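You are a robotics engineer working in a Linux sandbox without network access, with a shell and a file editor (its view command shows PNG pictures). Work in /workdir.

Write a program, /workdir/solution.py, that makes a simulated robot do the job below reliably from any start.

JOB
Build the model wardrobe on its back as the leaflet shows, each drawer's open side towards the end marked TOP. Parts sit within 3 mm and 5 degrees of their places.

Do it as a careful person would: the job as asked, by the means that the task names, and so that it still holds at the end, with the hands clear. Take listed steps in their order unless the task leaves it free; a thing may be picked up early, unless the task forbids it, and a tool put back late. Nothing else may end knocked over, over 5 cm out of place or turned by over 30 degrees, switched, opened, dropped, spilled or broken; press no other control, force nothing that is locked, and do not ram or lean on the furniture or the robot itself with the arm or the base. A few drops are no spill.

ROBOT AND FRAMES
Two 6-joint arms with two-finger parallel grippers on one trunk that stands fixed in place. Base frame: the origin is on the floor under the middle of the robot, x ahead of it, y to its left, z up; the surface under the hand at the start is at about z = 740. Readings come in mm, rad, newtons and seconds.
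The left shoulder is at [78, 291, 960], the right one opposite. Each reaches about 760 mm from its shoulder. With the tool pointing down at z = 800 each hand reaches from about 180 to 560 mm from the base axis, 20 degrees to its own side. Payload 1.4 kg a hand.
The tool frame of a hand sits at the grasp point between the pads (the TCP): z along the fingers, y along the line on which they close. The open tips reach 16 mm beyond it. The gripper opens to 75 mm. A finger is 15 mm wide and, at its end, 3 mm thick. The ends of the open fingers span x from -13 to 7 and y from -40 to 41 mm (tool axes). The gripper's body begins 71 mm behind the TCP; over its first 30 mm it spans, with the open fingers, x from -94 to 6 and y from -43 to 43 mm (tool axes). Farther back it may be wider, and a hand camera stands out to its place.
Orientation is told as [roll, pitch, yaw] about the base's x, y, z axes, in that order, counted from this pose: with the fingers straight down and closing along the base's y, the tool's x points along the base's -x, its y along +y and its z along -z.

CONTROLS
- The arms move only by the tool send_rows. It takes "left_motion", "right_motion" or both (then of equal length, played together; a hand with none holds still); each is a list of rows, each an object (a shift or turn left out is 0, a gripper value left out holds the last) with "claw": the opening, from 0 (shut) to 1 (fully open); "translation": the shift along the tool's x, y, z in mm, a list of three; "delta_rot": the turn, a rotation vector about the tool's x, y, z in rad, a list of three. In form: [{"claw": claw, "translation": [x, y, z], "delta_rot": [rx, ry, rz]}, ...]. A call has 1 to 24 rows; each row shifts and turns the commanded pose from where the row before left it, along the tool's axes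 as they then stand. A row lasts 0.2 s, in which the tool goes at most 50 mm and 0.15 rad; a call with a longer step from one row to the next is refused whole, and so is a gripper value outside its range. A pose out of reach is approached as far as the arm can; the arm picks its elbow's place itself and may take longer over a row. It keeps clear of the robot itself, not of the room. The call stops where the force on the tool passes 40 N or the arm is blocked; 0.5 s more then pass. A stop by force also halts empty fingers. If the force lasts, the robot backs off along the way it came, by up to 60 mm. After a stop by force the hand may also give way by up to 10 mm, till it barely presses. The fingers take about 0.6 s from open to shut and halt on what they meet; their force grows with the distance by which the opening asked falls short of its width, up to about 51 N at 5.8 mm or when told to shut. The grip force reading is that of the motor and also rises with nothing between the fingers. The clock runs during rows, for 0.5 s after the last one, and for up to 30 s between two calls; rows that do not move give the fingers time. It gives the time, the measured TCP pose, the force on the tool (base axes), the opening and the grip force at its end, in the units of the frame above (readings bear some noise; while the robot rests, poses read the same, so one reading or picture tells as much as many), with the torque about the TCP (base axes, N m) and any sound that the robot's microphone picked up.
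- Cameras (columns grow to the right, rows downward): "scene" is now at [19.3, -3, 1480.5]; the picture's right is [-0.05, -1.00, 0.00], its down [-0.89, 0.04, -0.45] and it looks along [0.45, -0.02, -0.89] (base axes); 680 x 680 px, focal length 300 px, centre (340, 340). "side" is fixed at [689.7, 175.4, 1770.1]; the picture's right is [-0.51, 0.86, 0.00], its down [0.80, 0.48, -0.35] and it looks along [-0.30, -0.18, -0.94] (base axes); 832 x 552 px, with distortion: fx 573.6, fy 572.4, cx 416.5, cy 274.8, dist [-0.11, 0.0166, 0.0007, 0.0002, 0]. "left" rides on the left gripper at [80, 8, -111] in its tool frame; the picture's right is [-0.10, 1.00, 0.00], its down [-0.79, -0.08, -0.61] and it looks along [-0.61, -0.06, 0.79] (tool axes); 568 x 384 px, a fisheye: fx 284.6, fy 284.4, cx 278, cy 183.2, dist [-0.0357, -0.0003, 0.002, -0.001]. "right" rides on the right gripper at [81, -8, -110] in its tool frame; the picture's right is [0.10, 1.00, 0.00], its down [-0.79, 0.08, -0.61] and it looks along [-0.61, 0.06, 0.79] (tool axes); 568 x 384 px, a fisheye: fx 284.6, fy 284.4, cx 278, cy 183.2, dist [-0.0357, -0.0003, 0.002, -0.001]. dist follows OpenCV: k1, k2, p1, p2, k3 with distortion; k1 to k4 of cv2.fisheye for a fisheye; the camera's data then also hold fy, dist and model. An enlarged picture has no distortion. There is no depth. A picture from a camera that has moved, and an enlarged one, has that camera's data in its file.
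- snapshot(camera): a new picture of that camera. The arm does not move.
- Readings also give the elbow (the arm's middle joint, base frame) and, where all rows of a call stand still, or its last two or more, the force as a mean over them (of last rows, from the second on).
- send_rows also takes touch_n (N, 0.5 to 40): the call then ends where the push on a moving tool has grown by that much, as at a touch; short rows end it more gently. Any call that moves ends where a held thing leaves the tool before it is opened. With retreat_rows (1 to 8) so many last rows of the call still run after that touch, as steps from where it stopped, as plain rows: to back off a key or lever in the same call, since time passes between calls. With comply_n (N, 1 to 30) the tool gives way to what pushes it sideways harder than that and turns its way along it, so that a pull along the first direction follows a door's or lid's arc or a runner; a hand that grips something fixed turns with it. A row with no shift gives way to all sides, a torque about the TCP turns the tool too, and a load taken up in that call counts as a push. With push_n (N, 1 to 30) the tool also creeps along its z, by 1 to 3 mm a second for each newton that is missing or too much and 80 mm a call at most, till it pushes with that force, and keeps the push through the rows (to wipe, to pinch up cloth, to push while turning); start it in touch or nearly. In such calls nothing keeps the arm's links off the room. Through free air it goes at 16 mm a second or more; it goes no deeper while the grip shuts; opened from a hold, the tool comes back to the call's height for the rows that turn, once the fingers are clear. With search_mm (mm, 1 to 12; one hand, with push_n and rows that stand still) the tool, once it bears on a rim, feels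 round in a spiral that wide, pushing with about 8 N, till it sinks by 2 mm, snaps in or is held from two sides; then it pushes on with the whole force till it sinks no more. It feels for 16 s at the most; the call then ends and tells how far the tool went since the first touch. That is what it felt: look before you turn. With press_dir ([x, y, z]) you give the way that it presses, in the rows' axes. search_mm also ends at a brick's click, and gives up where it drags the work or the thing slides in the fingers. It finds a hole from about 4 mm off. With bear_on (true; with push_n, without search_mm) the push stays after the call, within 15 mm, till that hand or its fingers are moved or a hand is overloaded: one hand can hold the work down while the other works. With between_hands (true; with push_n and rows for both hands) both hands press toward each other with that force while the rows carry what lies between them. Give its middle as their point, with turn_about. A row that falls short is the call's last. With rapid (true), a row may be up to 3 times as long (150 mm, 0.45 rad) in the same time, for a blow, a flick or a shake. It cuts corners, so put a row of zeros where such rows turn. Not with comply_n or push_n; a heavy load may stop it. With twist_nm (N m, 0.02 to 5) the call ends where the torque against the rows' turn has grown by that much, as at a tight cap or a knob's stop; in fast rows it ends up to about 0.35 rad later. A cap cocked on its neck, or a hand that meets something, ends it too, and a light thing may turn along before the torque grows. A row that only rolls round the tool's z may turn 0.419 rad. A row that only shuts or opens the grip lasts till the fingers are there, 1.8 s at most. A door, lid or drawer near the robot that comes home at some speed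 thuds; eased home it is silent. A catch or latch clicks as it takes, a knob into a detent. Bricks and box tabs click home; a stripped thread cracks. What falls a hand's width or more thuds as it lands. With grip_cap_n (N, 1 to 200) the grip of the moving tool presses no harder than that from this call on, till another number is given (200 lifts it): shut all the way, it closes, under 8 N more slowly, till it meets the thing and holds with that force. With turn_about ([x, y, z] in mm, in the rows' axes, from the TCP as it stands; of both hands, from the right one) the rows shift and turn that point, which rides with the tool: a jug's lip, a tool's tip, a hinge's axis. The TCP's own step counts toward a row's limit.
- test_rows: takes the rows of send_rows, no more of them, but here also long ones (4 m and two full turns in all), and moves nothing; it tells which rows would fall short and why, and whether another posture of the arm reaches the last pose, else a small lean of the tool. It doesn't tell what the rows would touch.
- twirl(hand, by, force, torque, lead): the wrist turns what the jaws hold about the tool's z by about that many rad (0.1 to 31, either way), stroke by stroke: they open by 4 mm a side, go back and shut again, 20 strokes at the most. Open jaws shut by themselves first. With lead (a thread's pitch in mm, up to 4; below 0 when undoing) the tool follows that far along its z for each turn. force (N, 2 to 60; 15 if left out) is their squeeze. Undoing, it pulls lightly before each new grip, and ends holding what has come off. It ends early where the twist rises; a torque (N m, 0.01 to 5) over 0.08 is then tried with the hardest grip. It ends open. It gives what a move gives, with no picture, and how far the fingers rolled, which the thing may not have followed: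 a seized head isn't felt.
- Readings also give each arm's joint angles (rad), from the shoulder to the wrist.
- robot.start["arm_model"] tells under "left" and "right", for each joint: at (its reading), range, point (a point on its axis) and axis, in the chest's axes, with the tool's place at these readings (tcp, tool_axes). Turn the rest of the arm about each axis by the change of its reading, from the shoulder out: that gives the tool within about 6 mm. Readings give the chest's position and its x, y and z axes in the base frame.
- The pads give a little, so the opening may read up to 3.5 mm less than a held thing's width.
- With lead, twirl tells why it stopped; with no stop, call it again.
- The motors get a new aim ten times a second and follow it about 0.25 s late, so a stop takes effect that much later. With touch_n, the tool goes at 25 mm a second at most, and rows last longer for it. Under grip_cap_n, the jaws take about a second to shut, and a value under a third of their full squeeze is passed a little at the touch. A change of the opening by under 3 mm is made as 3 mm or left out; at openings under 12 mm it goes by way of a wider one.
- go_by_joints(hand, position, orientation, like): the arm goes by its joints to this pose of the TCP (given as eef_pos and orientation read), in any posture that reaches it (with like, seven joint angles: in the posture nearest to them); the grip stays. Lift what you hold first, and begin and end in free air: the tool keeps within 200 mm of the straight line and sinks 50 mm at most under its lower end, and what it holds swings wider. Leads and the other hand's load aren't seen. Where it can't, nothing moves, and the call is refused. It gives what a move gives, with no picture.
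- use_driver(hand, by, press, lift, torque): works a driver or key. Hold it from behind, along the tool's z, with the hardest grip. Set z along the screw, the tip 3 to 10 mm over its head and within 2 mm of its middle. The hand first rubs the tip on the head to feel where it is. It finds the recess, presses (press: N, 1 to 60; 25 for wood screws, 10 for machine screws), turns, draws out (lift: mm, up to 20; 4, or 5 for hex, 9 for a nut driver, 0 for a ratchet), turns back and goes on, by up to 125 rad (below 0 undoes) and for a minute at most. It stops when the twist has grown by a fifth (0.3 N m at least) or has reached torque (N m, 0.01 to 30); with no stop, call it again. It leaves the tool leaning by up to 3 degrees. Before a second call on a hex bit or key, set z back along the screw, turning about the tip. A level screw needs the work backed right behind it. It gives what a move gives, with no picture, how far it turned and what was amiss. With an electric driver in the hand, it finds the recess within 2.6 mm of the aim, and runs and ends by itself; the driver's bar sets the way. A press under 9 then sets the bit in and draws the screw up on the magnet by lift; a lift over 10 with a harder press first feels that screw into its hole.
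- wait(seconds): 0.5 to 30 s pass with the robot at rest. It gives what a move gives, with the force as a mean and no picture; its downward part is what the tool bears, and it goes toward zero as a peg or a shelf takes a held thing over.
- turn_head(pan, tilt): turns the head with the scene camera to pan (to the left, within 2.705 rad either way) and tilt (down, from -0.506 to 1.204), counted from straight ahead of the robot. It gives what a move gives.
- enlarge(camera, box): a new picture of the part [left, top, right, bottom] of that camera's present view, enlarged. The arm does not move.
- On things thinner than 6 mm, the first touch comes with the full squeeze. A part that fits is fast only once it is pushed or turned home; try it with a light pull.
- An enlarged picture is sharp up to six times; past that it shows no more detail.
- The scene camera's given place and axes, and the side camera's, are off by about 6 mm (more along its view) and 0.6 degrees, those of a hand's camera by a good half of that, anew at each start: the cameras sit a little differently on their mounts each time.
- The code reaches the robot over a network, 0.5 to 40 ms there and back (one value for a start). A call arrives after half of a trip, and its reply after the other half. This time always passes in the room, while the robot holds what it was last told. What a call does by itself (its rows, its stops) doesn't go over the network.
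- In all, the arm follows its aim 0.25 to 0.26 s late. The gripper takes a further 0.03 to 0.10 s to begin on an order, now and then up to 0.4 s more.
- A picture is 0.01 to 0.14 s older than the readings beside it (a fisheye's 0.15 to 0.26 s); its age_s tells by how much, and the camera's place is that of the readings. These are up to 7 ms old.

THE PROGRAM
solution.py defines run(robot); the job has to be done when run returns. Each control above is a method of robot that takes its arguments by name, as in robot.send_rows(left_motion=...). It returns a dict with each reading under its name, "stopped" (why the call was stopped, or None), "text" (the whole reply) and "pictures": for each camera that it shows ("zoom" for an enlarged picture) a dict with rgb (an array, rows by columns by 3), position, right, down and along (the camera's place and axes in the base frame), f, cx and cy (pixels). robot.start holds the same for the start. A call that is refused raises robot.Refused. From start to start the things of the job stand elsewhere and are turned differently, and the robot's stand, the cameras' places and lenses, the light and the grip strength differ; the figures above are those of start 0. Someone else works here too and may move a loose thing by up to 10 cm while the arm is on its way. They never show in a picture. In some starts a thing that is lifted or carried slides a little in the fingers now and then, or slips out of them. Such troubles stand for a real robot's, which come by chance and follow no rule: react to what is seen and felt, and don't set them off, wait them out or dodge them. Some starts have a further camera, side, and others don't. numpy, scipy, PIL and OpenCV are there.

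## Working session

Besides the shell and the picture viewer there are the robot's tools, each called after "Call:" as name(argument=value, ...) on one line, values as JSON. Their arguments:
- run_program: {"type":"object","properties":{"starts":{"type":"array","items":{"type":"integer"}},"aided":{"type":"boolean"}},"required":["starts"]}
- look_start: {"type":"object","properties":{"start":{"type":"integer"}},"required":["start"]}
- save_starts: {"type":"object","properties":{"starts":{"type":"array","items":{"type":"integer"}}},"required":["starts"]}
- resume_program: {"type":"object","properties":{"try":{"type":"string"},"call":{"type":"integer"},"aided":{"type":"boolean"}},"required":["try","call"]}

Start 0 reads:
time: 0.0
left_eef_pos: [290.7, 163.6, 1004.2]
left_orientation: [-0.014, -0.005, -0.004]
left_ft_force: [0.4, 0.0, -0.5]
left_ft_torque: [0.02, -0.02, -0.03]
left_finger_gap: 75.0
left_gripper_force: 0.0
left_joint angles: [0.456, 0.126, 0.0, 1.595, 1.41, 1.56, 0.454]
left_elbow: [108.0, 277.1, 1222.1]
right_eef_pos: [292.3, -419.2, 999.8]
right_orientation: [-0.002, -0.005, -0.004]
right_ft_force: [-0.2, 0.4, -0.1]
right_ft_torque: [0.02, 0.02, -0.01]
right_finger_gap: 75.0
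right_gripper_force: 0.0
right_joint angles: [-0.407, 0.106, 0.0, 1.634, 1.396, 1.571, -0.403]
right_elbow: [103.9, -319.0, 1222.1]
chest position: [0.0, -0.0, 960.0]
chest axes: [[1.0, -0.0004, 0.0], [0.0004, 1.0, 0.0], [0.0, 0.0, 1.0]]
head pan, tilt: [-0.045, 1.107]
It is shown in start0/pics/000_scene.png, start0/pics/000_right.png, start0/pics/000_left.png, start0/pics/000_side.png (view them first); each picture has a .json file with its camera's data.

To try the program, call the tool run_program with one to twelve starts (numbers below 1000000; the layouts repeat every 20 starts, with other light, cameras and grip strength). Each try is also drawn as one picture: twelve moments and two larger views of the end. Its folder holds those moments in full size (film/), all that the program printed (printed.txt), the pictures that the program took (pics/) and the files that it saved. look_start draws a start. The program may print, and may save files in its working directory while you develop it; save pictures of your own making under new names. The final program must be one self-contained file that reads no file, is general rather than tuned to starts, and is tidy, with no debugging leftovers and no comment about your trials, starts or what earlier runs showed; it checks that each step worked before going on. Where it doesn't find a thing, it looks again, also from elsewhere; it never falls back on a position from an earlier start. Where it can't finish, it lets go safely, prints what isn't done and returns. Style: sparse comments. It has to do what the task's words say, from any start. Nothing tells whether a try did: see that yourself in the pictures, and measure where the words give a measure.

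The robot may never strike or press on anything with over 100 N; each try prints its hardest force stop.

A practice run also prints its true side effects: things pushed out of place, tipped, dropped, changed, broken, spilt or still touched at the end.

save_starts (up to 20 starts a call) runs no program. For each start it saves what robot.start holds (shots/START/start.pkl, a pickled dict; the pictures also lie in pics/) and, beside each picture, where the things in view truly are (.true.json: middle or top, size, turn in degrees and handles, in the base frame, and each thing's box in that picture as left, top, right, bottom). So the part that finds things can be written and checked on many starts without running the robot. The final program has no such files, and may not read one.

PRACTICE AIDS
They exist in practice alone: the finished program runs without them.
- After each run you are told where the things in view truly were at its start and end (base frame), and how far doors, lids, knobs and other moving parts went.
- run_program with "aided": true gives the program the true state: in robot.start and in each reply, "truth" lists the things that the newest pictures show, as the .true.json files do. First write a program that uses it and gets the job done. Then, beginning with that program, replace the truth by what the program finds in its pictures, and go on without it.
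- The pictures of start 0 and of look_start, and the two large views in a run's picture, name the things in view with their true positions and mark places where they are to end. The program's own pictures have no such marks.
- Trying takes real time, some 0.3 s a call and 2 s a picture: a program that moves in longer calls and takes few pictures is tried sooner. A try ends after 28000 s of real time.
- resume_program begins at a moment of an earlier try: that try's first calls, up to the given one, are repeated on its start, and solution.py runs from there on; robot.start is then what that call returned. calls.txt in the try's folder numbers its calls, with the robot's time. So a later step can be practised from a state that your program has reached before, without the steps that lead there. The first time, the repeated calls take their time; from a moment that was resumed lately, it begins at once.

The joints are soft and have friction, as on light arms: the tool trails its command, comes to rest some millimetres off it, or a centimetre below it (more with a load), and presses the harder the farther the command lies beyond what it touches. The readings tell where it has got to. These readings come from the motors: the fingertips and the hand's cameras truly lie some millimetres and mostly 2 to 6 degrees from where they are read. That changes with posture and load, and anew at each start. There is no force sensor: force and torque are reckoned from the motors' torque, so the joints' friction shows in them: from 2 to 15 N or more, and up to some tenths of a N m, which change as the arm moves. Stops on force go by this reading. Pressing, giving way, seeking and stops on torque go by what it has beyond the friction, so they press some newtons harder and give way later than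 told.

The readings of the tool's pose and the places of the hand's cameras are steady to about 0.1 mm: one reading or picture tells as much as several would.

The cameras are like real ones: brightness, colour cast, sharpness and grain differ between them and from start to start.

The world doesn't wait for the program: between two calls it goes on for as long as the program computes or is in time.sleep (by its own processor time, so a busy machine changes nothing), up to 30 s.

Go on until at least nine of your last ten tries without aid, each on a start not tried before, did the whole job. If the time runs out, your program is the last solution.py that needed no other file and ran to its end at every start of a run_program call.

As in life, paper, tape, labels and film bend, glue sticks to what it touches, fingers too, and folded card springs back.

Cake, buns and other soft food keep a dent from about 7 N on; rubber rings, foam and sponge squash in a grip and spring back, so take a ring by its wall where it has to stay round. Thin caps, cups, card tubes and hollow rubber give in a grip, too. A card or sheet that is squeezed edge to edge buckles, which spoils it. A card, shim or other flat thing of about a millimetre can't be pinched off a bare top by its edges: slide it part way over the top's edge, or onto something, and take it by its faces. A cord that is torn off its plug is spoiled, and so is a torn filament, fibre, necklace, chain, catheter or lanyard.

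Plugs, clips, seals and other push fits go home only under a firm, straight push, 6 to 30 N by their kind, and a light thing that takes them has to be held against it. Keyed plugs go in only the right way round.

```bash
cd /workdir && ls -laR . | head -50 && for f in start0/pics/*.json; do echo $f; cat $f; echo; done; nproc; free -g; python3 --version
```

```text
.:
total 16
drwxr-xr-x  4 agent agent 4096 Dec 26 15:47 .
drwxr-xr-x 22 root  root  4096 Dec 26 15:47 ..
drwxr-xr-x  2 agent agent 4096 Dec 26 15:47 pics
drwxr-xr-x  3 agent agent 4096 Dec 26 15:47 start0

./pics:
total 8
drwxr-xr-x 2 agent agent 4096 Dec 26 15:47 .
drwxr-xr-x 4 agent agent 4096 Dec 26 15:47 ..

./start0:
total 12
drwxr-xr-x 3 agent agent 4096 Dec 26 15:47 .
drwxr-xr-x 4 agent agent 4096 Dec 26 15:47 ..
drwxr-xr-x 2 agent agent 4096 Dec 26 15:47 pics

./start0/pics:
total 1992
drwxr-xr-x 2 agent agent   4096 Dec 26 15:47 .
drwxr-xr-x 3 agent agent   4096 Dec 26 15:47 ..
-rw-r--r-- 1 agent agent    270 Jan  1  1970 000_left.json
-rw-r--r-- 1 agent agent 314488 Jan  1  1970 000_left.png
-rw-r--r-- 1 agent agent    274 Jan  1  1970 000_right.json
-rw-r--r-- 1 agent agent 322687 Jan  1  1970 000_right.png
-rw-r--r-- 1 agent agent    195 Jan  1  1970 000_scene.json
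-rw-r--r-- 1 agent agent 730281 Jan  1  1970 000_scene.png
-rw-r--r-- 1 agent agent    271 Jan  1  1970 000_side.json
-rw-r--r-- 1 agent agent 642479 Jan  1  1970 000_side.png
start0/pics/000_left.json
{"position": [210.2, 173.3, 1113.4], "right": [0.0996, 0.995, -0.0122], "down": [0.7837, -0.0708, 0.617], "along": [0.613, -0.071, -0.7868], "f": 284.6, "cx": 278.0, "cy": 183.2, "fy": 284.4, "dist": [-0.0357, -0.0003, 0.002, -0.001], "model": "fisheye", "age_s": 0.226}
start0/pics/000_right.json
{"position": [210.6, -425.6, 1109.6], "right": [-0.0946, 0.9955, -0.0021], "down": [0.7844, 0.0758, 0.6155], "along": [0.6129, 0.0566, -0.7882], "f": 284.6, "cx": 278.0, "cy": 183.2, "fy": 284.4, "dist": [-0.0357, -0.0003, 0.002, -0.001], "model": "fisheye", "age_s": 0.218}
start0/pics/000_scene.json
{"position": [19.3, -3.0, 1480.5], "right": [-0.0463, -0.9989, 0.0], "down": [-0.8929, 0.0414, -0.4483], "along": [0.4478, -0.0208, -0.8939], "f": 299.7, "cx": 340.0, "cy": 340.0, "age_s": 0.028}
start0/pics/000_side.json
{"position": [689.7, 175.4, 1770.1], "right": [-0.5147, 0.8574, 0.0], "down": [0.8018, 0.4814, -0.3542], "along": [-0.3037, -0.1823, -0.9352], "f": 573.6, "cx": 416.5, "cy": 274.8, "fy": 572.4, "dist": [-0.11, 0.0166, 0.0007, 0.0002, 0], "model": "radial", "age_s": 0.07}
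2
               total        used        free      shared  buff/cache   available
Mem:               3           0           3           0           0           3
Swap:              0           0           0
Python 3.13.15
```

View /workdir/start0/pics/000_scene.png

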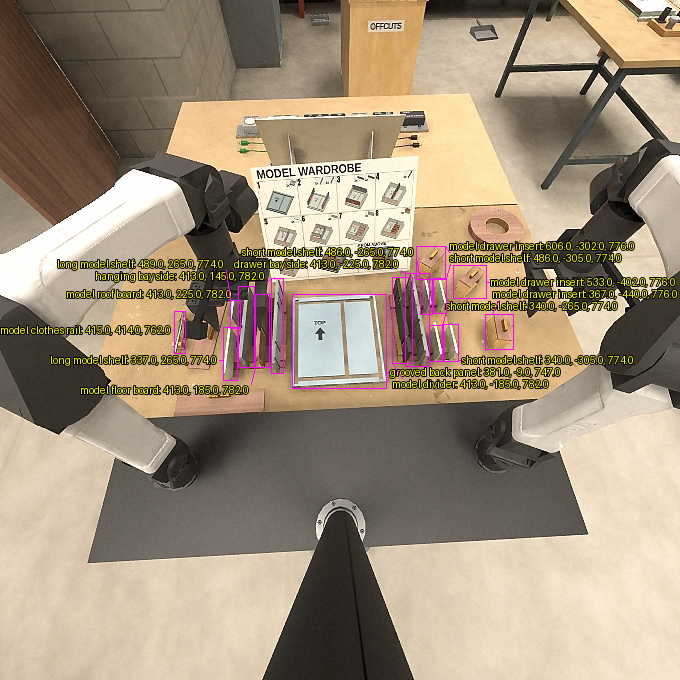

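View /workdir/start0/pics/000_side.png

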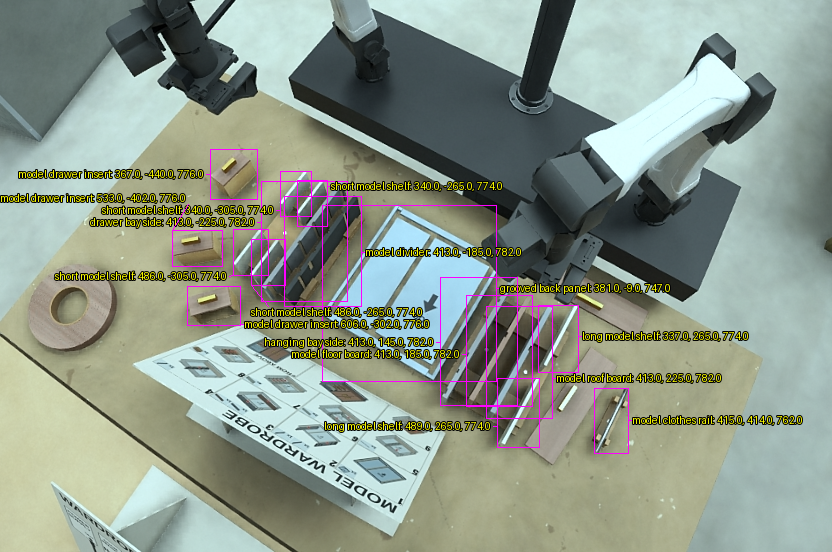

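View /workdir/start0/pics/000_left.png

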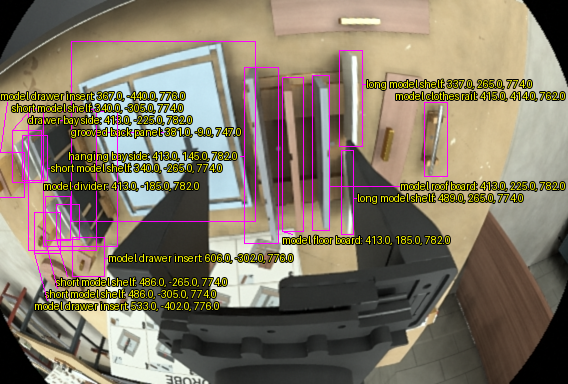

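View /workdir/start0/pics/000_right.png

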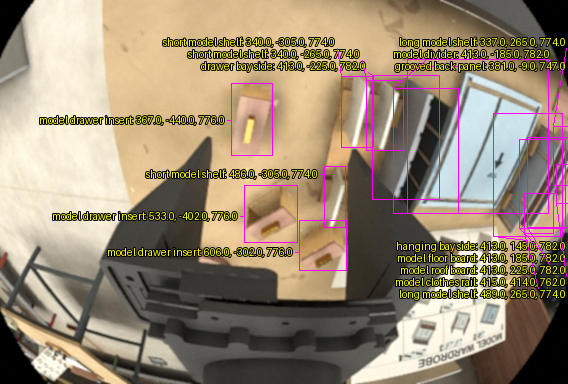

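Call:
save_starts(starts=[0,1,2,3,4,5,6,7,8,9,10,11,12,13,14,15,16,17,18,19])

```text
shots/0: start.pkl, pics/000_scene.true.json, pics/000_right.true.json, pics/000_left.true.json, pics/000_side.true.json
shots/1: start.pkl, pics/000_scene.true.json, pics/000_right.true.json, pics/000_left.true.json, pics/000_side.true.json
shots/2: start.pkl, pics/000_scene.true.json, pics/000_right.true.json, pics/000_left.true.json, pics/000_side.true.json
shots/3: start.pkl, pics/000_scene.true.json, pics/000_right.true.json, pics/000_left.true.json, pics/000_side.true.json
shots/4: start.pkl, pics/000_scene.true.json, pics/000_right.true.json, pics/000_left.true.json, pics/000_side.true.json
shots/5: start.pkl, pics/000_scene.true.json, pics/000_right.true.json, pics/000_left.true.json, pics/000_side.true.json
shots/6: start.pkl, pics/000_scene.true.json, pics/000_right.true.json, pics/000_left.true.json, pics/000_side.true.json
shots/7: start.pkl, pics/000_scene.true.json, pics/000_right.true.json, pics/000_left.true.json, pics/000_side.true.json
shots/8: start.pkl, pics/000_scene.true.json, pics/000_right.true.json, pics/000_left.true.json, pics/000_side.true.json
shots/9: start.pkl, pics/000_scene.true.json, pics/000_right.true.json, pics/000_left.true.json, pics/000_side.true.json
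shots/10: start.pkl, pics/000_scene.true.json, pics/000_right.true.json, pics/000_left.true.json, pics/000_side.true.json
shots/11: start.pkl, pics/000_scene.true.json, pics/000_right.true.json, pics/000_left.true.json, pics/000_side.true.json
shots/12: start.pkl, pics/000_scene.true.json, pics/000_right.true.json, pics/000_left.true.json, pics/000_side.true.json
shots/13: start.pkl, pics/000_scene.true.json, pics/000_right.true.json, pics/000_left.true.json, pics/000_side.true.json
shots/14: start.pkl, pics/000_scene.true.json, pics/000_right.true.json, pics/000_left.true.json, pics/000_side.true.json
shots/15: start.pkl, pics/000_scene.true.json, pics/000_right.true.json, pics/000_left.true.json, pics/000_side.true.json
shots/16: start.pkl, pics/000_scene.true.json, pics/000_right.true.json, pics/000_left.true.json, pics/000_side.true.json
shots/17: start.pkl, pics/000_scene.true.json, pics/000_right.true.json, pics/000_left.true.json, pics/000_side.true.json
shots/18: start.pkl, pics/000_scene.true.json, pics/000_right.true.json, pics/000_left.true.json, pics/000_side.true.json
shots/19: start.pkl, pics/000_scene.true.json, pics/000_right.true.json, pics/000_left.true.json, pics/000_side.true.json
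```

```bash
cd /workdir && cat > solution.py <<'EOF'
import numpy as np, pickle
def run(robot):
    s = robot.start
    for k,v in s.items():
        if k!='pictures': print(k, repr(v)[:3000])
    print({k:{a:(b if a!='rgb' else b.shape) for a,b in v.items()} for k,v in s['pictures'].items()})
    print(dir(robot))
    for box in ([245,150,425,290],[250,170,340,230],[330,160,420,220],[255,205,345,265],[330,200,420,260],[260,235,340,290],[330,230,420,290],[280,285,400,400],[160,270,290,420],[385,240,520,380]):
        r = robot.enlarge(camera='scene', box=box)
        print(r['text'])
        print({a:(b if a!='rgb' else b.shape) for a,b in r['pictures']['zoom'].items()})
EOF
```

```text
(no output)
```

Call:
run_program(starts=[0], aided=true)

```text
start 0: the program ran to its end; ended at 0 s after 10 calls; force stops 0; side effects: none; picture: runs/002_start0/film.png
truly, at the start (base frame, mm): grooved back panel middle [381.0, -9.0, 747.0], turned -90.0 degrees; hanging bay side middle [413.0, 145.0, 782.0], turned -90.0 degrees; drawer bay side middle [413.0, -225.0, 782.0], turned -90.0 degrees; model floor board middle [413.0, 185.0, 782.0], turned -90.0 degrees; model roof board middle [413.0, 225.0, 782.0], turned -90.0 degrees; model divider middle [413.0, -185.0, 782.0], turned -90.0 degrees; model clothes rail middle [415.0, 414.0, 762.0], turned -90.0 degrees; long model shelf middle [337.0, 265.0, 774.0], turned -90.0 degrees; long model shelf middle [489.0, 265.0, 774.0], turned -90.0 degrees; short model shelf middle [340.0, -265.0, 774.0], turned -90.0 degrees; short model shelf middle [486.0, -265.0, 774.0], turned -90.0 degrees; short model shelf middle [340.0, -305.0, 774.0], turned -90.0 degrees; short model shelf middle [486.0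, -305.0, 774.0], turned -90.0 degrees; model drawer insert middle [367.0, -440.0, 776.0], turned 172.0 degrees; model drawer insert middle [606.0, -302.0, 776.0], turned -42.0 degrees; model drawer insert middle [533.0, -402.0, 776.0], turned 132.0 degrees
truly, at the end (base frame, mm): grooved back panel middle [381.0, -9.0, 747.0], turned -90.0 degrees; hanging bay side middle [413.0, 145.0, 782.0], turned -90.0 degrees; drawer bay side middle [413.0, -225.0, 782.0], turned -90.0 degrees; model floor board middle [413.0, 185.0, 782.0], turned -90.0 degrees; model roof board middle [413.0, 225.0, 782.0], turned -90.0 degrees; model divider middle [413.0, -185.0, 782.0], turned -90.0 degrees; model clothes rail middle [415.0, 414.0, 762.0], turned -90.0 degrees; long model shelf middle [337.0, 265.0, 774.0], turned -90.0 degrees; long model shelf middle [489.0, 265.0, 774.0], turned -90.0 degrees; short model shelf middle [340.0, -265.0, 774.0], turned -90.0 degrees; short model shelf middle [486.0, -265.0, 774.0], turned -90.0 degrees; short model shelf middle [340.0, -305.0, 774.0], turned -90.0 degrees; short model shelf middle [486.0, -305.0, 774.0], turned -90.0 degrees; model drawer insert middle [367.0, -440.0, 776.0], turned 172.0 degrees; model drawer insert middle [606.0, -302.0, 776.0], turned -42.0 degrees; model drawer insert middle [533.0, -402.0, 776.0], turned 132.0 degrees
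': 2264.7, 'cx': 680.0, 'cy': 1397.8, 'age_s': 0.025, 'rgb': (680, 680, 3)}
7.56 times; it has an f, cx and cy of its own
{'position': array([  19.3,   -3. , 1480.5]), 'right': array([-0.0459, -0.9989,  0.    ]), 'down': array([-0.8929,  0.041 , -0.4483]), 'along': array([ 0.4478, -0.0206, -0.8939]), 'f': 2264.7, 'cx': 75.6, 'cy': 1473.3, 'age_s': 0.032, 'rgb': (680, 680, 3)}
7.56 times; it has an f, cx and cy of its own
{'position': array([  19.3,   -3. , 1480.5]), 'right': array([-0.0459, -0.9989,  0.    ]), 'down': array([-0.8929,  0.041 , -0.4483]), 'along': array([ 0.4478, -0.0206, -0.8939]), 'f': 2264.7, 'cx': 642.2, 'cy': 1133.3, 'age_s': 0.029, 'rgb': (680, 680, 3)}
7.56 times; it has an f, cx and cy of its own
{'position': array([  19.3,   -3. , 1480.5]), 'right': array([-0.0459, -0.9989,  0.    ]), 'down': array([-0.8929,  0.041 , -0.4483]), 'along': array([ 0.4478, -0.0206, -0.8939]), 'f': 2264.7, 'cx': 75.6, 'cy': 1171.1, 'age_s': 0.025, 'rgb': (680, 680, 3)}
8.50 times; it has an f, cx and cy of its own
{'position': array([  19.3,   -3. , 1480.5]), 'right': array([-0.0459, -0.9989,  0.    ]), 'down': array([-0.8929,  0.041 , -0.4483]), 'along': array([ 0.4478, -0.0206, -0.8939]), 'f': 2547.8, 'cx': 680.0, 'cy': 998.8, 'age_s': 0.042, 'rgb': (680, 680, 3)}
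7.56 times; it has an f, cx and cy of its own
{'position': array([  19.3,   -3. , 1480.5]), 'right': array([-0.0459, -0.9989,  0.    ]), 'down': array([-0.8929,  0.041 , -0.4483]), 'along': array([ 0.4478, -0.0206, -0.8939]), 'f': 2264.7, 'cx': 75.6, 'cy': 944.4, 'age_s': 0.039, 'rgb': (680, 680, 3)}
5.67 times; it has an f, cx and cy of its own
{'position': array([  19.3,   -3. , 1480.5]), 'right': array([-0.0459, -0.9989,  0.    ]), 'down': array([-0.8929,  0.041 , -0.4483]), 'along': array([ 0.4478, -0.0206, -0.8939]), 'f': 1698.5, 'cx': 340.0, 'cy': 325.8, 'age_s': 0.046, 'rgb': (680, 680, 3)}
4.53 times; it has an f, cx and cy of its own
{'position': array([  19.3,   -3. , 1480.5]), 'right': array([-0.0459, -0.9989,  0.    ]), 'down': array([-0.8929,  0.041 , -0.4483]), 'along': array([ 0.4478, -0.0206, -0.8939]), 'f': 1358.8, 'cx': 861.3, 'cy': 317.3, 'age_s': 0.043, 'rgb': (680, 680, 3)}
4.86 times; it has an f, cx and cy of its own
{'position': array([  19.3,   -3. , 1480.5]), 'right': array([-0.0459, -0.9989,  0.    ]), 'down': array([-0.8929,  0.041 , -0.4483]), 'along': array([ 0.4478, -0.0206, -0.8939]), 'f': 1455.9, 'cx': -206.4, 'cy': 485.7, 'age_s': 0.04, 'rgb': (680, 680, 3)}
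```

```bash
cd /workdir; ls -R runs | head -60; cat runs/002_start0/printed.txt | cut -c1-3500 | head -40; cat shots/0/pics/000_scene.true.json
```

```text
runs:
002_start0

runs/002_start0:
calls.txt
film
film.png
pics
printed.txt
solution.py

runs/002_start0/film:
00_0s.png
01_0s.png
02_0s.png
03_0s.png
04_0s.png
05_0s.png
06_0s.png
07_0s.png
08_0s.png
09_0s.png
10_0s.png
11_0s.png

runs/002_start0/pics:
000_left.json
000_left.png
000_right.json
000_right.png
000_scene.json
000_scene.png
000_side.json
000_side.png
001_zoom.json
001_zoom.png
002_zoom.json
002_zoom.png
003_zoom.json
003_zoom.png
004_zoom.json
004_zoom.png
005_zoom.json
005_zoom.png
006_zoom.json
006_zoom.png
007_zoom.json
007_zoom.png
008_zoom.json
008_zoom.png
009_zoom.json
009_zoom.png
010_zoom.json
010_zoom.png
stopped None
text 'time: 0.0\nleft_eef_pos: [290.7, 163.6, 1004.2]\nleft_orientation: [-0.014, -0.005, -0.004]\nleft_ft_force: [0.4, 0.0, -0.5]\nleft_ft_torque: [0.02, -0.02, -0.03]\nleft_finger_gap: 75.0\nleft_gripper_force: 0.0\nleft_joint angles: [0.456, 0.126, 0.0, 1.595, 1.41, 1.56, 0.454]\nleft_elbow: [108.0, 277.1, 1222.1]\nright_eef_pos: [292.3, -419.2, 999.8]\nright_orientation: [-0.002, -0.005, -0.004]\nright_ft_force: [-0.2, 0.4, -0.1]\nright_ft_torque: [0.02, 0.02, -0.01]\nright_finger_gap: 75.0\nright_gripper_force: 0.0\nright_joint angles: [-0.407, 0.106, 0.0, 1.634, 1.396, 1.571, -0.403]\nright_elbow: [103.9, -319.0, 1222.1]\nchest position: [0.0, -0.0, 960.0]\nchest axes: [[1.0, -0.0004, 0.0], [0.0004, 1.0, 0.0], [0.0, 0.0, 1.0]]\nhead pan, tilt: [-0.045, 1.107]'
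time 0.0
left_eef_pos [290.7, 163.6, 1004.2]
left_orientation [-0.014, -0.005, -0.004]
left_ft_force [0.4, 0.0, -0.5]
left_ft_torque [0.02, -0.02, -0.03]
left_finger_gap 75.0
left_gripper_force 0.0
left_joint angles [0.456, 0.126, 0.0, 1.595, 1.41, 1.56, 0.454]
left_elbow [108.0, 277.1, 1222.1]
right_eef_pos [292.3, -419.2, 999.8]
right_orientation [-0.002, -0.005, -0.004]
right_ft_force [-0.2, 0.4, -0.1]
right_ft_torque [0.02, 0.02, -0.01]
right_finger_gap 75.0
right_gripper_force 0.0
right_joint angles [-0.407, 0.106, 0.0, 1.634, 1.396, 1.571, -0.403]
right_elbow [103.9, -319.0, 1222.1]
chest position [0.0, -0.0, 960.0]
chest axes [[1.0, -0.0004, 0.0], [0.0004, 1.0, 0.0], [0.0, 0.0, 1.0]]
head pan, tilt [-0.045, 1.107]
truth [{'name': 'grooved back panel', 'centre': [381.0, -9.0, 747.0], 'size': [238.0, 264.0, 15.0], 'yaw': -90.0, 'tilt': 0, 'foot_top_z': [740.0, 755.0]}, {'name': 'hanging bay side', 'centre': [413.0, 145.0, 782.0], 'size': [9.0, 250.0, 68.0], 'yaw': -90.0, 'tilt': 0, 'foot_top_z': [748.0, 816.0]}, {'name': 'drawer bay side', 'centre': [413.0, -225.0, 782.0], 'size': [9.0, 250.0, 68.0], 'yaw': -90.0, 'tilt': 0, 'foot_top_z': [748.0, 816.0]}, {'name': 'model floor board', 'centre': [413.0, 185.0, 782.0], 'size': [9.0, 211.0, 68.0], 'yaw': -90.0, 'tilt': 0, 'foot_top_z': [748.0, 816.0]}, {'name': 'model roof board', 'centre': [413.0, 225.0, 782.0], 'size': [9.0, 211.0, 68.0], 'yaw': -90.0, 'tilt': 0, 'foot_top_z': [748.0, 816.0]}, {'name': 'model divider', 'centre': [413.0, -185.0, 782.0], 'size': [9.0, 225.0, 68.0], 'yaw': -90.0, 'tilt': 0, 'foot_top_z': [748.0, 816.0]}, {'name': 'model clothes rail', 'centre': [415.0, 414.0, 762.0], 'size': [8.0, 8.0, 126.0], 'yaw': -90.0, 'tilt': 90, 'foot_top_z': [757.0, 767.0]}, {'name': 'long model shelf', 'centre':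 [337.0, 265.0, 774.0], 'size': [6.0, 126.0, 53.0], 'yaw': -90.0, 'tilt': 0, 'foot_top_z': [748.0, 801.0]}, {'name': 'long model shelf', 'centre': [489.0, 265.0, 774.0], 'size': [6.0, 126.0, 53.0], 'yaw': -90.0, 'tilt': 0, 'foot_top_z': [748.0, 801.0]}, {'name': 'short model shelf', 'centre': [340.0, -265.0, 774.0], 'size': [6.0, 82.0, 53.0], 'yaw': -90.0, 'tilt': 0, 'foot_top_z': [748.0, 801.0]}, {'name': 'short model shelf', 'centre': [486.0, -265.0, 774.0], 'size': [6.0, 82.0, 53.0], 'yaw': -90.0, 'tilt': 0, 'foot_top_z': [748.0, 801.0]}, {'name': 'short model shelf', 'centre': [340.0, -305.0, 774.0], 'size': [6.0, 82.0, 53.0], 'yaw': -90.0, 'tilt': 0, 'foot_top_z': [748.0, 801.0]}, {'name': 'short model shelf', 'centre': [486.0, -305.0, 774.0], 'size': [6.0, 82.0, 53.0], 'yaw': -90.0, 'tilt': 0, 'foot_top_z': [748.0, 801.0]}, {'name': 'model drawer insert', 'centre': [367.0, -440.0, 776.0], 'size': [75.0, 37.0, 73.0], 'yaw': 172.0, 'tilt': 0, 'foot_top_z': [740.0, 813.0]}, {'name': 'model drawer insert', 'centre': [606.0, -302.0, 776.0], 'size': [75.0, 37.0, 73.0], 'yaw': -42.0, 'tilt': 0, 'foot_top_z': [740.0, 813.0]}, {'name': 'model drawer insert', 'centre': [533.0, -402.0, 776.0], 'size': [75.0, 37.0, 73.0], 'yaw': 132.0, 'tilt': 0, 'foot_top_z': [740.0, 813.0]}]
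arm_model {'left': {'at': [0.45553, 0.12514, 0.0, 1.59506, 1.41058, 1.56102, 0.45309], 'range': [[-2.58309, 3.01942], [-1.53589, 2.05949], [0.0, 0.0], [0.03491, 3.05433], [-1.53589, 1.53589], [0.03491, 3.10669], [-2.05949, 2.05949]], 'point': [[60.0, 300.0, -40.9], [77.9, 291.2, 0.0], [77.9, 291.2, 0.0], [107.6, 276.7, 261.9], [333.1, 166.2, 284.8], [369.3, 148.5, 211.2], [334.0, 165.4, 175.5]], 'axis': [[0.0, 0.0, -1.0], [0.4399, 0.898, 0.0], [0.0, 0.0, 0.0], [0.4399, 0.898, 0.0], [0.4399, 0.898, 0.0], [0.898, -0.4399, 0.0107], [-0.0053, 0.0135, 0.9999]], 'slides': [False, False, False, False, False, False, False], 'tcp': [290.7, 163.7, 44.3], 'tool_axes': [[-1.0, 0.0025, -0.0053], [0.0026, 0.9999, -0.0134], [0.0053, -0.0135, -0.9999]]}, 'right': {'at': [-0.40719, 0.10699, 0.0, 1.63328, 1.39609, 1.57097, -0.40369], 'range': [[-2.58309, 3.01942], [-1.53589, 2.05949], [0.0, 0.0], [0.03491, 3.05433], [-1.53589, 1.53589], [0.03491, 3.10669], [-2.05949, 2.05949]], 'point': [[60.0, -300.0, -40.9], [78.4, -307.9, 0.0], [78.4, -307.9, 0.0], [104.2, -319.1, 262.5], [335.3, -418.7, 280.3], [371.9, -434.5, 206.6], [335.8, -418.9, 171.0]], 'axis': [[0.0, 0.0, 1.0], [0.396, 0.9183, 0.0], [0.0, 0.0, 0.0], [0.396, 0.9183, 0.0], [0.396, 0.9183, 0.0], [-0.9183, 0.396, -0.0053], [0.0048, -0.0022, -1.0]], 'slides': [False, False, False, False, False, False, False], 'tcp': [292.4, -419.1, 39.8], 'tool_axes': [[-1.0, 0.0034, -0.0048], [0.0034, 1.0, -0.0022], [0.0048, -0.0022, -1.0]]}}
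{'scene': {'position': array([  19.3,   -3. , 1480.5]), 'right': array([-0.0463, -0.9989,  0.    ]), 'down': array([-0.8929,  0.0414, -0.4483]), 'along': array([ 0.4478, -0.0208, -0.8939]), 'f': 299.7, 'cx': 340.0, 'cy': 340.0, 'age_s': 0.028, 'rgb': (680, 680, 3)}, 'right': {'position': array([ 210.6, -425.6, 1109.6]), 'right': array([-0.0946,  0.9955, -0.0021]), 'down': array([0.7844, 0.0758, 0.6155]), 'along': array([ 0.6129,  0.0566, -0.7882]), 'f': 284.6, 'cx': 278.0, 'cy': 183.2, 'fy': 284.4, 'dist': array([-0.0357, -0.0003,  0.002 , -0.001 ]), 'model': 'fisheye', 'age_s': 0.218, 'rgb': (384, 568, 3)}, 'left': {'position': array([ 210.2,  173.3, 1113.4]), 'right': array([ 0.0996,  0.995 , -0.0122]), 'down': array([ 0.7837, -0.0708,  0.617 ]), 'along': array([ 0.613 , -0.071 , -0.7868]), 'f': 284.6, 'cx': 278.0, 'cy': 183.2, 'fy': 284.4, 'dist': array([-0.0357, -0.0003,  0.002 , -0.001 ]), 'model': 'fisheye', 'age_s': 0.226, 'rgb': (384, 568, 3)}, 'side': {'position': array([ 689.7,  175.4, 1770.1]), 'right': array([-0.5147,  0.8574,  0.    ]), 'down': array([ 0.8018,  0.4814, -0.3542]), 'along': array([-0.3037, -0.1823, -0.9352]), 'f': 573.6, 'cx': 416.5, 'cy': 274.8, 'fy': 572.4, 'dist': array([-0.11  ,  0.0166,  0.0007,  0.0002,  0.    ]), 'model': 'radial', 'age_s': 0.07, 'rgb': (552, 832, 3)}}
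['Refused', '__class__', '__delattr__', '__dict__', '__dir__', '__doc__', '__eq__', '__firstlineno__', '__format__', '__ge__', '__getattr__', '__getattribute__', '__getstate__', '__gt__', '__hash__', '__init__', '__init_subclass__', '__le__', '__lt__', '__module__', '__ne__', '__new__', '__reduce__', '__reduce_ex__', '__repr__', '__setattr__', '__sizeof__', '__static_attributes__', '__str__', '__subclasshook__', '__weakref__', '_answer', '_n', 'start']
3.78 times; it has an f, cx and cy of its own
{'position': array([  19.3,   -3. , 1480.5]), 'right': array([-0.0459, -0.9989,  0.    ]), 'down': array([-0.8929,  0.0411, -0.4483]), 'along': array([ 0.4478, -0.0206, -0.8939]), 'f': 1132.3, 'cx': 358.9, 'cy': 793.3, 'age_s': 0.051, 'rgb': (680, 680, 3)}
7.56 times; it has an f, cx and cy of its own
{'position': array([  19.3,   -3. , 1480.5]), 'right': array([-0.0459, -0.9989,  0.    ]), 'down': array([-0.8929,  0.041 , -0.4483]), 'along': array([ 0.4478, -0.0206, -0.8939]), 'f': 2264.7, 'cx': 680.0, 'cy': 1397.8, 'age_s': 0.025, 'rgb': (680, 680, 3)}
7.56 times; it has an f, cx and cy of its own
{'position': array([  19.3,   -3. , 1480.5]), 'right': array([-0.0459, -0.9989,  0.    ]), 'down': array([-0.8929,  0.041 , -0.4483]), 'along': array([ 0.4478, -0.0206, -0.8939]), 'f': 2264.7, 'cx': 75.6, 'cy': 1473.3, 'age_s': 0.032, 'rgb': (680, 680, 3)}
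7.56 times; it has an f, cx and cy of its own
{'position': array([  19.3,   -3. , 1480.5]), 'right': array([-0.0459, -0.9989,  0.    ]), 'down': array([-0.8929,  0.041 , -0.4483]), 'along': array([ 0.4478, -0.0206, -0.8939]), 'f': 2264.7, 'cx': 642.2, 'cy': 1133.3, 'age_s': 0.029, 'rgb': (680, 680, 3)}
7.56 times; it has an f, cx and cy of its own
{'position': array([  19.3,   -3. , 1480.5]), 'right': array([-0.0459, -0.9989,  0.    ]), 'down': array([-0.8929,  0.041 , -0.4483]), 'along': array([ 0.4478, -0.0206, -0.8939]), 'f': 2264.7, 'cx': 75.6, 'cy': 1171.1, 'age_s': 0.025, 'rgb': (680, 680, 3)}
8.50 times; it has an f, cx and cy of its own
{'position': array([  19.3,   -3. , 1480.5]), 'right': array([-0.0459, -0.9989,  0.    ]), 'down': array([-0.8929,  0.041 , -0.4483]), 'along': array([ 0.4478, -0.0206, -0.8939]), 'f': 2547.8, 'cx': 680.0, 'cy': 998.8, 'age_s': 0.042, 'rgb': (680, 680, 3)}
7.56 times; it has an f, cx and cy of its own
{'position': array([  19.3,   -3. , 1480.5]), 'right': array([-0.0459, -0.9989,  0.    ]), 'down': array([-0.8929,  0.041 , -0.4483]), 'along': array([ 0.4478, -0.0206, -0.8939]), 'f': 2264.7, 'cx': 75.6, 'cy': 944.4, 'age_s': 0.039, 'rgb': (680, 680, 3)}
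{"time_s": 0.0, "things": [{"name": "grooved back panel", "centre": [381.0, -9.0, 747.0], "size": [238.0, 264.0, 15.0], "yaw": -90.0, "tilt": 0, "foot_top_z": [740.0, 755.0], "box": [292, 294, 386, 388]}, {"name": "hanging bay side", "centre": [413.0, 145.0, 782.0], "size": [9.0, 250.0, 68.0], "yaw": -90.0, "tilt": 0, "foot_top_z": [748.0, 816.0], "box": [271, 278, 283, 373]}, {"name": "drawer bay side", "centre": [413.0, -225.0, 782.0], "size": [9.0, 250.0, 68.0], "yaw": -90.0, "tilt": 0, "foot_top_z": [748.0, 816.0], "box": [405, 273, 429, 366]}, {"name": "model floor board", "centre": [413.0, 185.0, 782.0], "size": [9.0, 211.0, 68.0], "yaw": -90.0, "tilt": 0, "foot_top_z": [748.0, 816.0], "box": [255, 294, 269, 367]}, {"name": "model roof board", "centre": [413.0, 225.0, 782.0], "size": [9.0, 211.0, 68.0], "yaw": -90.0, "tilt": 0, "foot_top_z": [748.0, 816.0], "box": [238, 286, 254, 367]}, {"name": "model divider", "centre": [413.0, -185.0, 782.0], "size": [9.0, 225.0, 68.0], "yaw": -90.0, "tilt": 0, "foot_top_z": [748.0, 816.0], "box": [392, 277, 412, 363]}, {"name": "model clothes rail", "centre": [415.0, 414.0, 762.0], "size": [8.0, 8.0, 126.0], "yaw": -90.0, "tilt": 90, "foot_top_z": [757.0, 767.0], "box": [174, 311, 185, 353]}, {"name": "long model shelf", "centre": [337.0, 265.0, 774.0], "size": [6.0, 126.0, 53.0], "yaw": -90.0, "tilt": 0, "foot_top_z": [748.0, 801.0], "box": [223, 327, 237, 380]}, {"name": "long model shelf", "centre": [489.0, 265.0, 774.0], "size": [6.0, 126.0, 53.0], "yaw": -90.0, "tilt": 0, "foot_top_z": [748.0, 801.0], "box": [230, 300, 240, 328]}, {"name": "short model shelf", "centre": [340.0, -265.0, 774.0], "size": [6.0, 82.0, 53.0], "yaw": -90.0, "tilt": 0, "foot_top_z": [748.0, 801.0], "box": [429, 325, 442, 361]}, {"name": "short model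 shelf", "centre": [486.0, -265.0, 774.0], "size": [6.0, 82.0, 53.0], "yaw": -90.0, "tilt": 0, "foot_top_z": [748.0, 801.0], "box": [420, 279, 432, 314]}, {"name": "short model shelf", "centre": [340.0, -305.0, 774.0], "size": [6.0, 82.0, 53.0], "yaw": -90.0, "tilt": 0, "foot_top_z": [748.0, 801.0], "box": [443, 324, 458, 361]}, {"name": "short model shelf", "centre": [486.0, -305.0, 774.0], "size": [6.0, 82.0, 53.0], "yaw": -90.0, "tilt": 0, "foot_top_z": [748.0, 801.0], "box": [433, 278, 446, 313]}, {"name": "model drawer insert", "centre": [367.0, -440.0, 776.0], "size": [75.0, 37.0, 73.0], "yaw": 172.0, "tilt": 0, "foot_top_z": [740.0, 813.0], "box": [485, 314, 513, 349]}, {"name": "model drawer insert", "centre": [606.0, -302.0, 776.0], "size": [75.0, 37.0, 73.0], "yaw": -42.0, "tilt": 0, "foot_top_z": [740.0, 813.0], "box": [416, 246, 445, 279]}, {"name": "model drawer insert", "centre": [533.0, -402.0, 776.0], "size": [75.0, 37.0, 73.0], "yaw": 132.0, "tilt": 0, "foot_top_z": [740.0, 813.0], "box": [453, 265, 486, 298]}]}
```

View /workdir/runs/002_start0/pics/001_zoom.png

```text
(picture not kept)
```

View /workdir/runs/002_start0/pics/002_zoom.png

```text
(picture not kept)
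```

View /workdir/runs/002_start0/pics/003_zoom.png

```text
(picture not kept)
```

View /workdir/runs/002_start0/pics/007_zoom.png

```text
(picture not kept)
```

View /workdir/runs/002_start0/pics/008_zoom.png

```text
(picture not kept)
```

View /workdir/runs/002_start0/pics/009_zoom.png

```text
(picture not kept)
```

View /workdir/runs/002_start0/pics/010_zoom.png

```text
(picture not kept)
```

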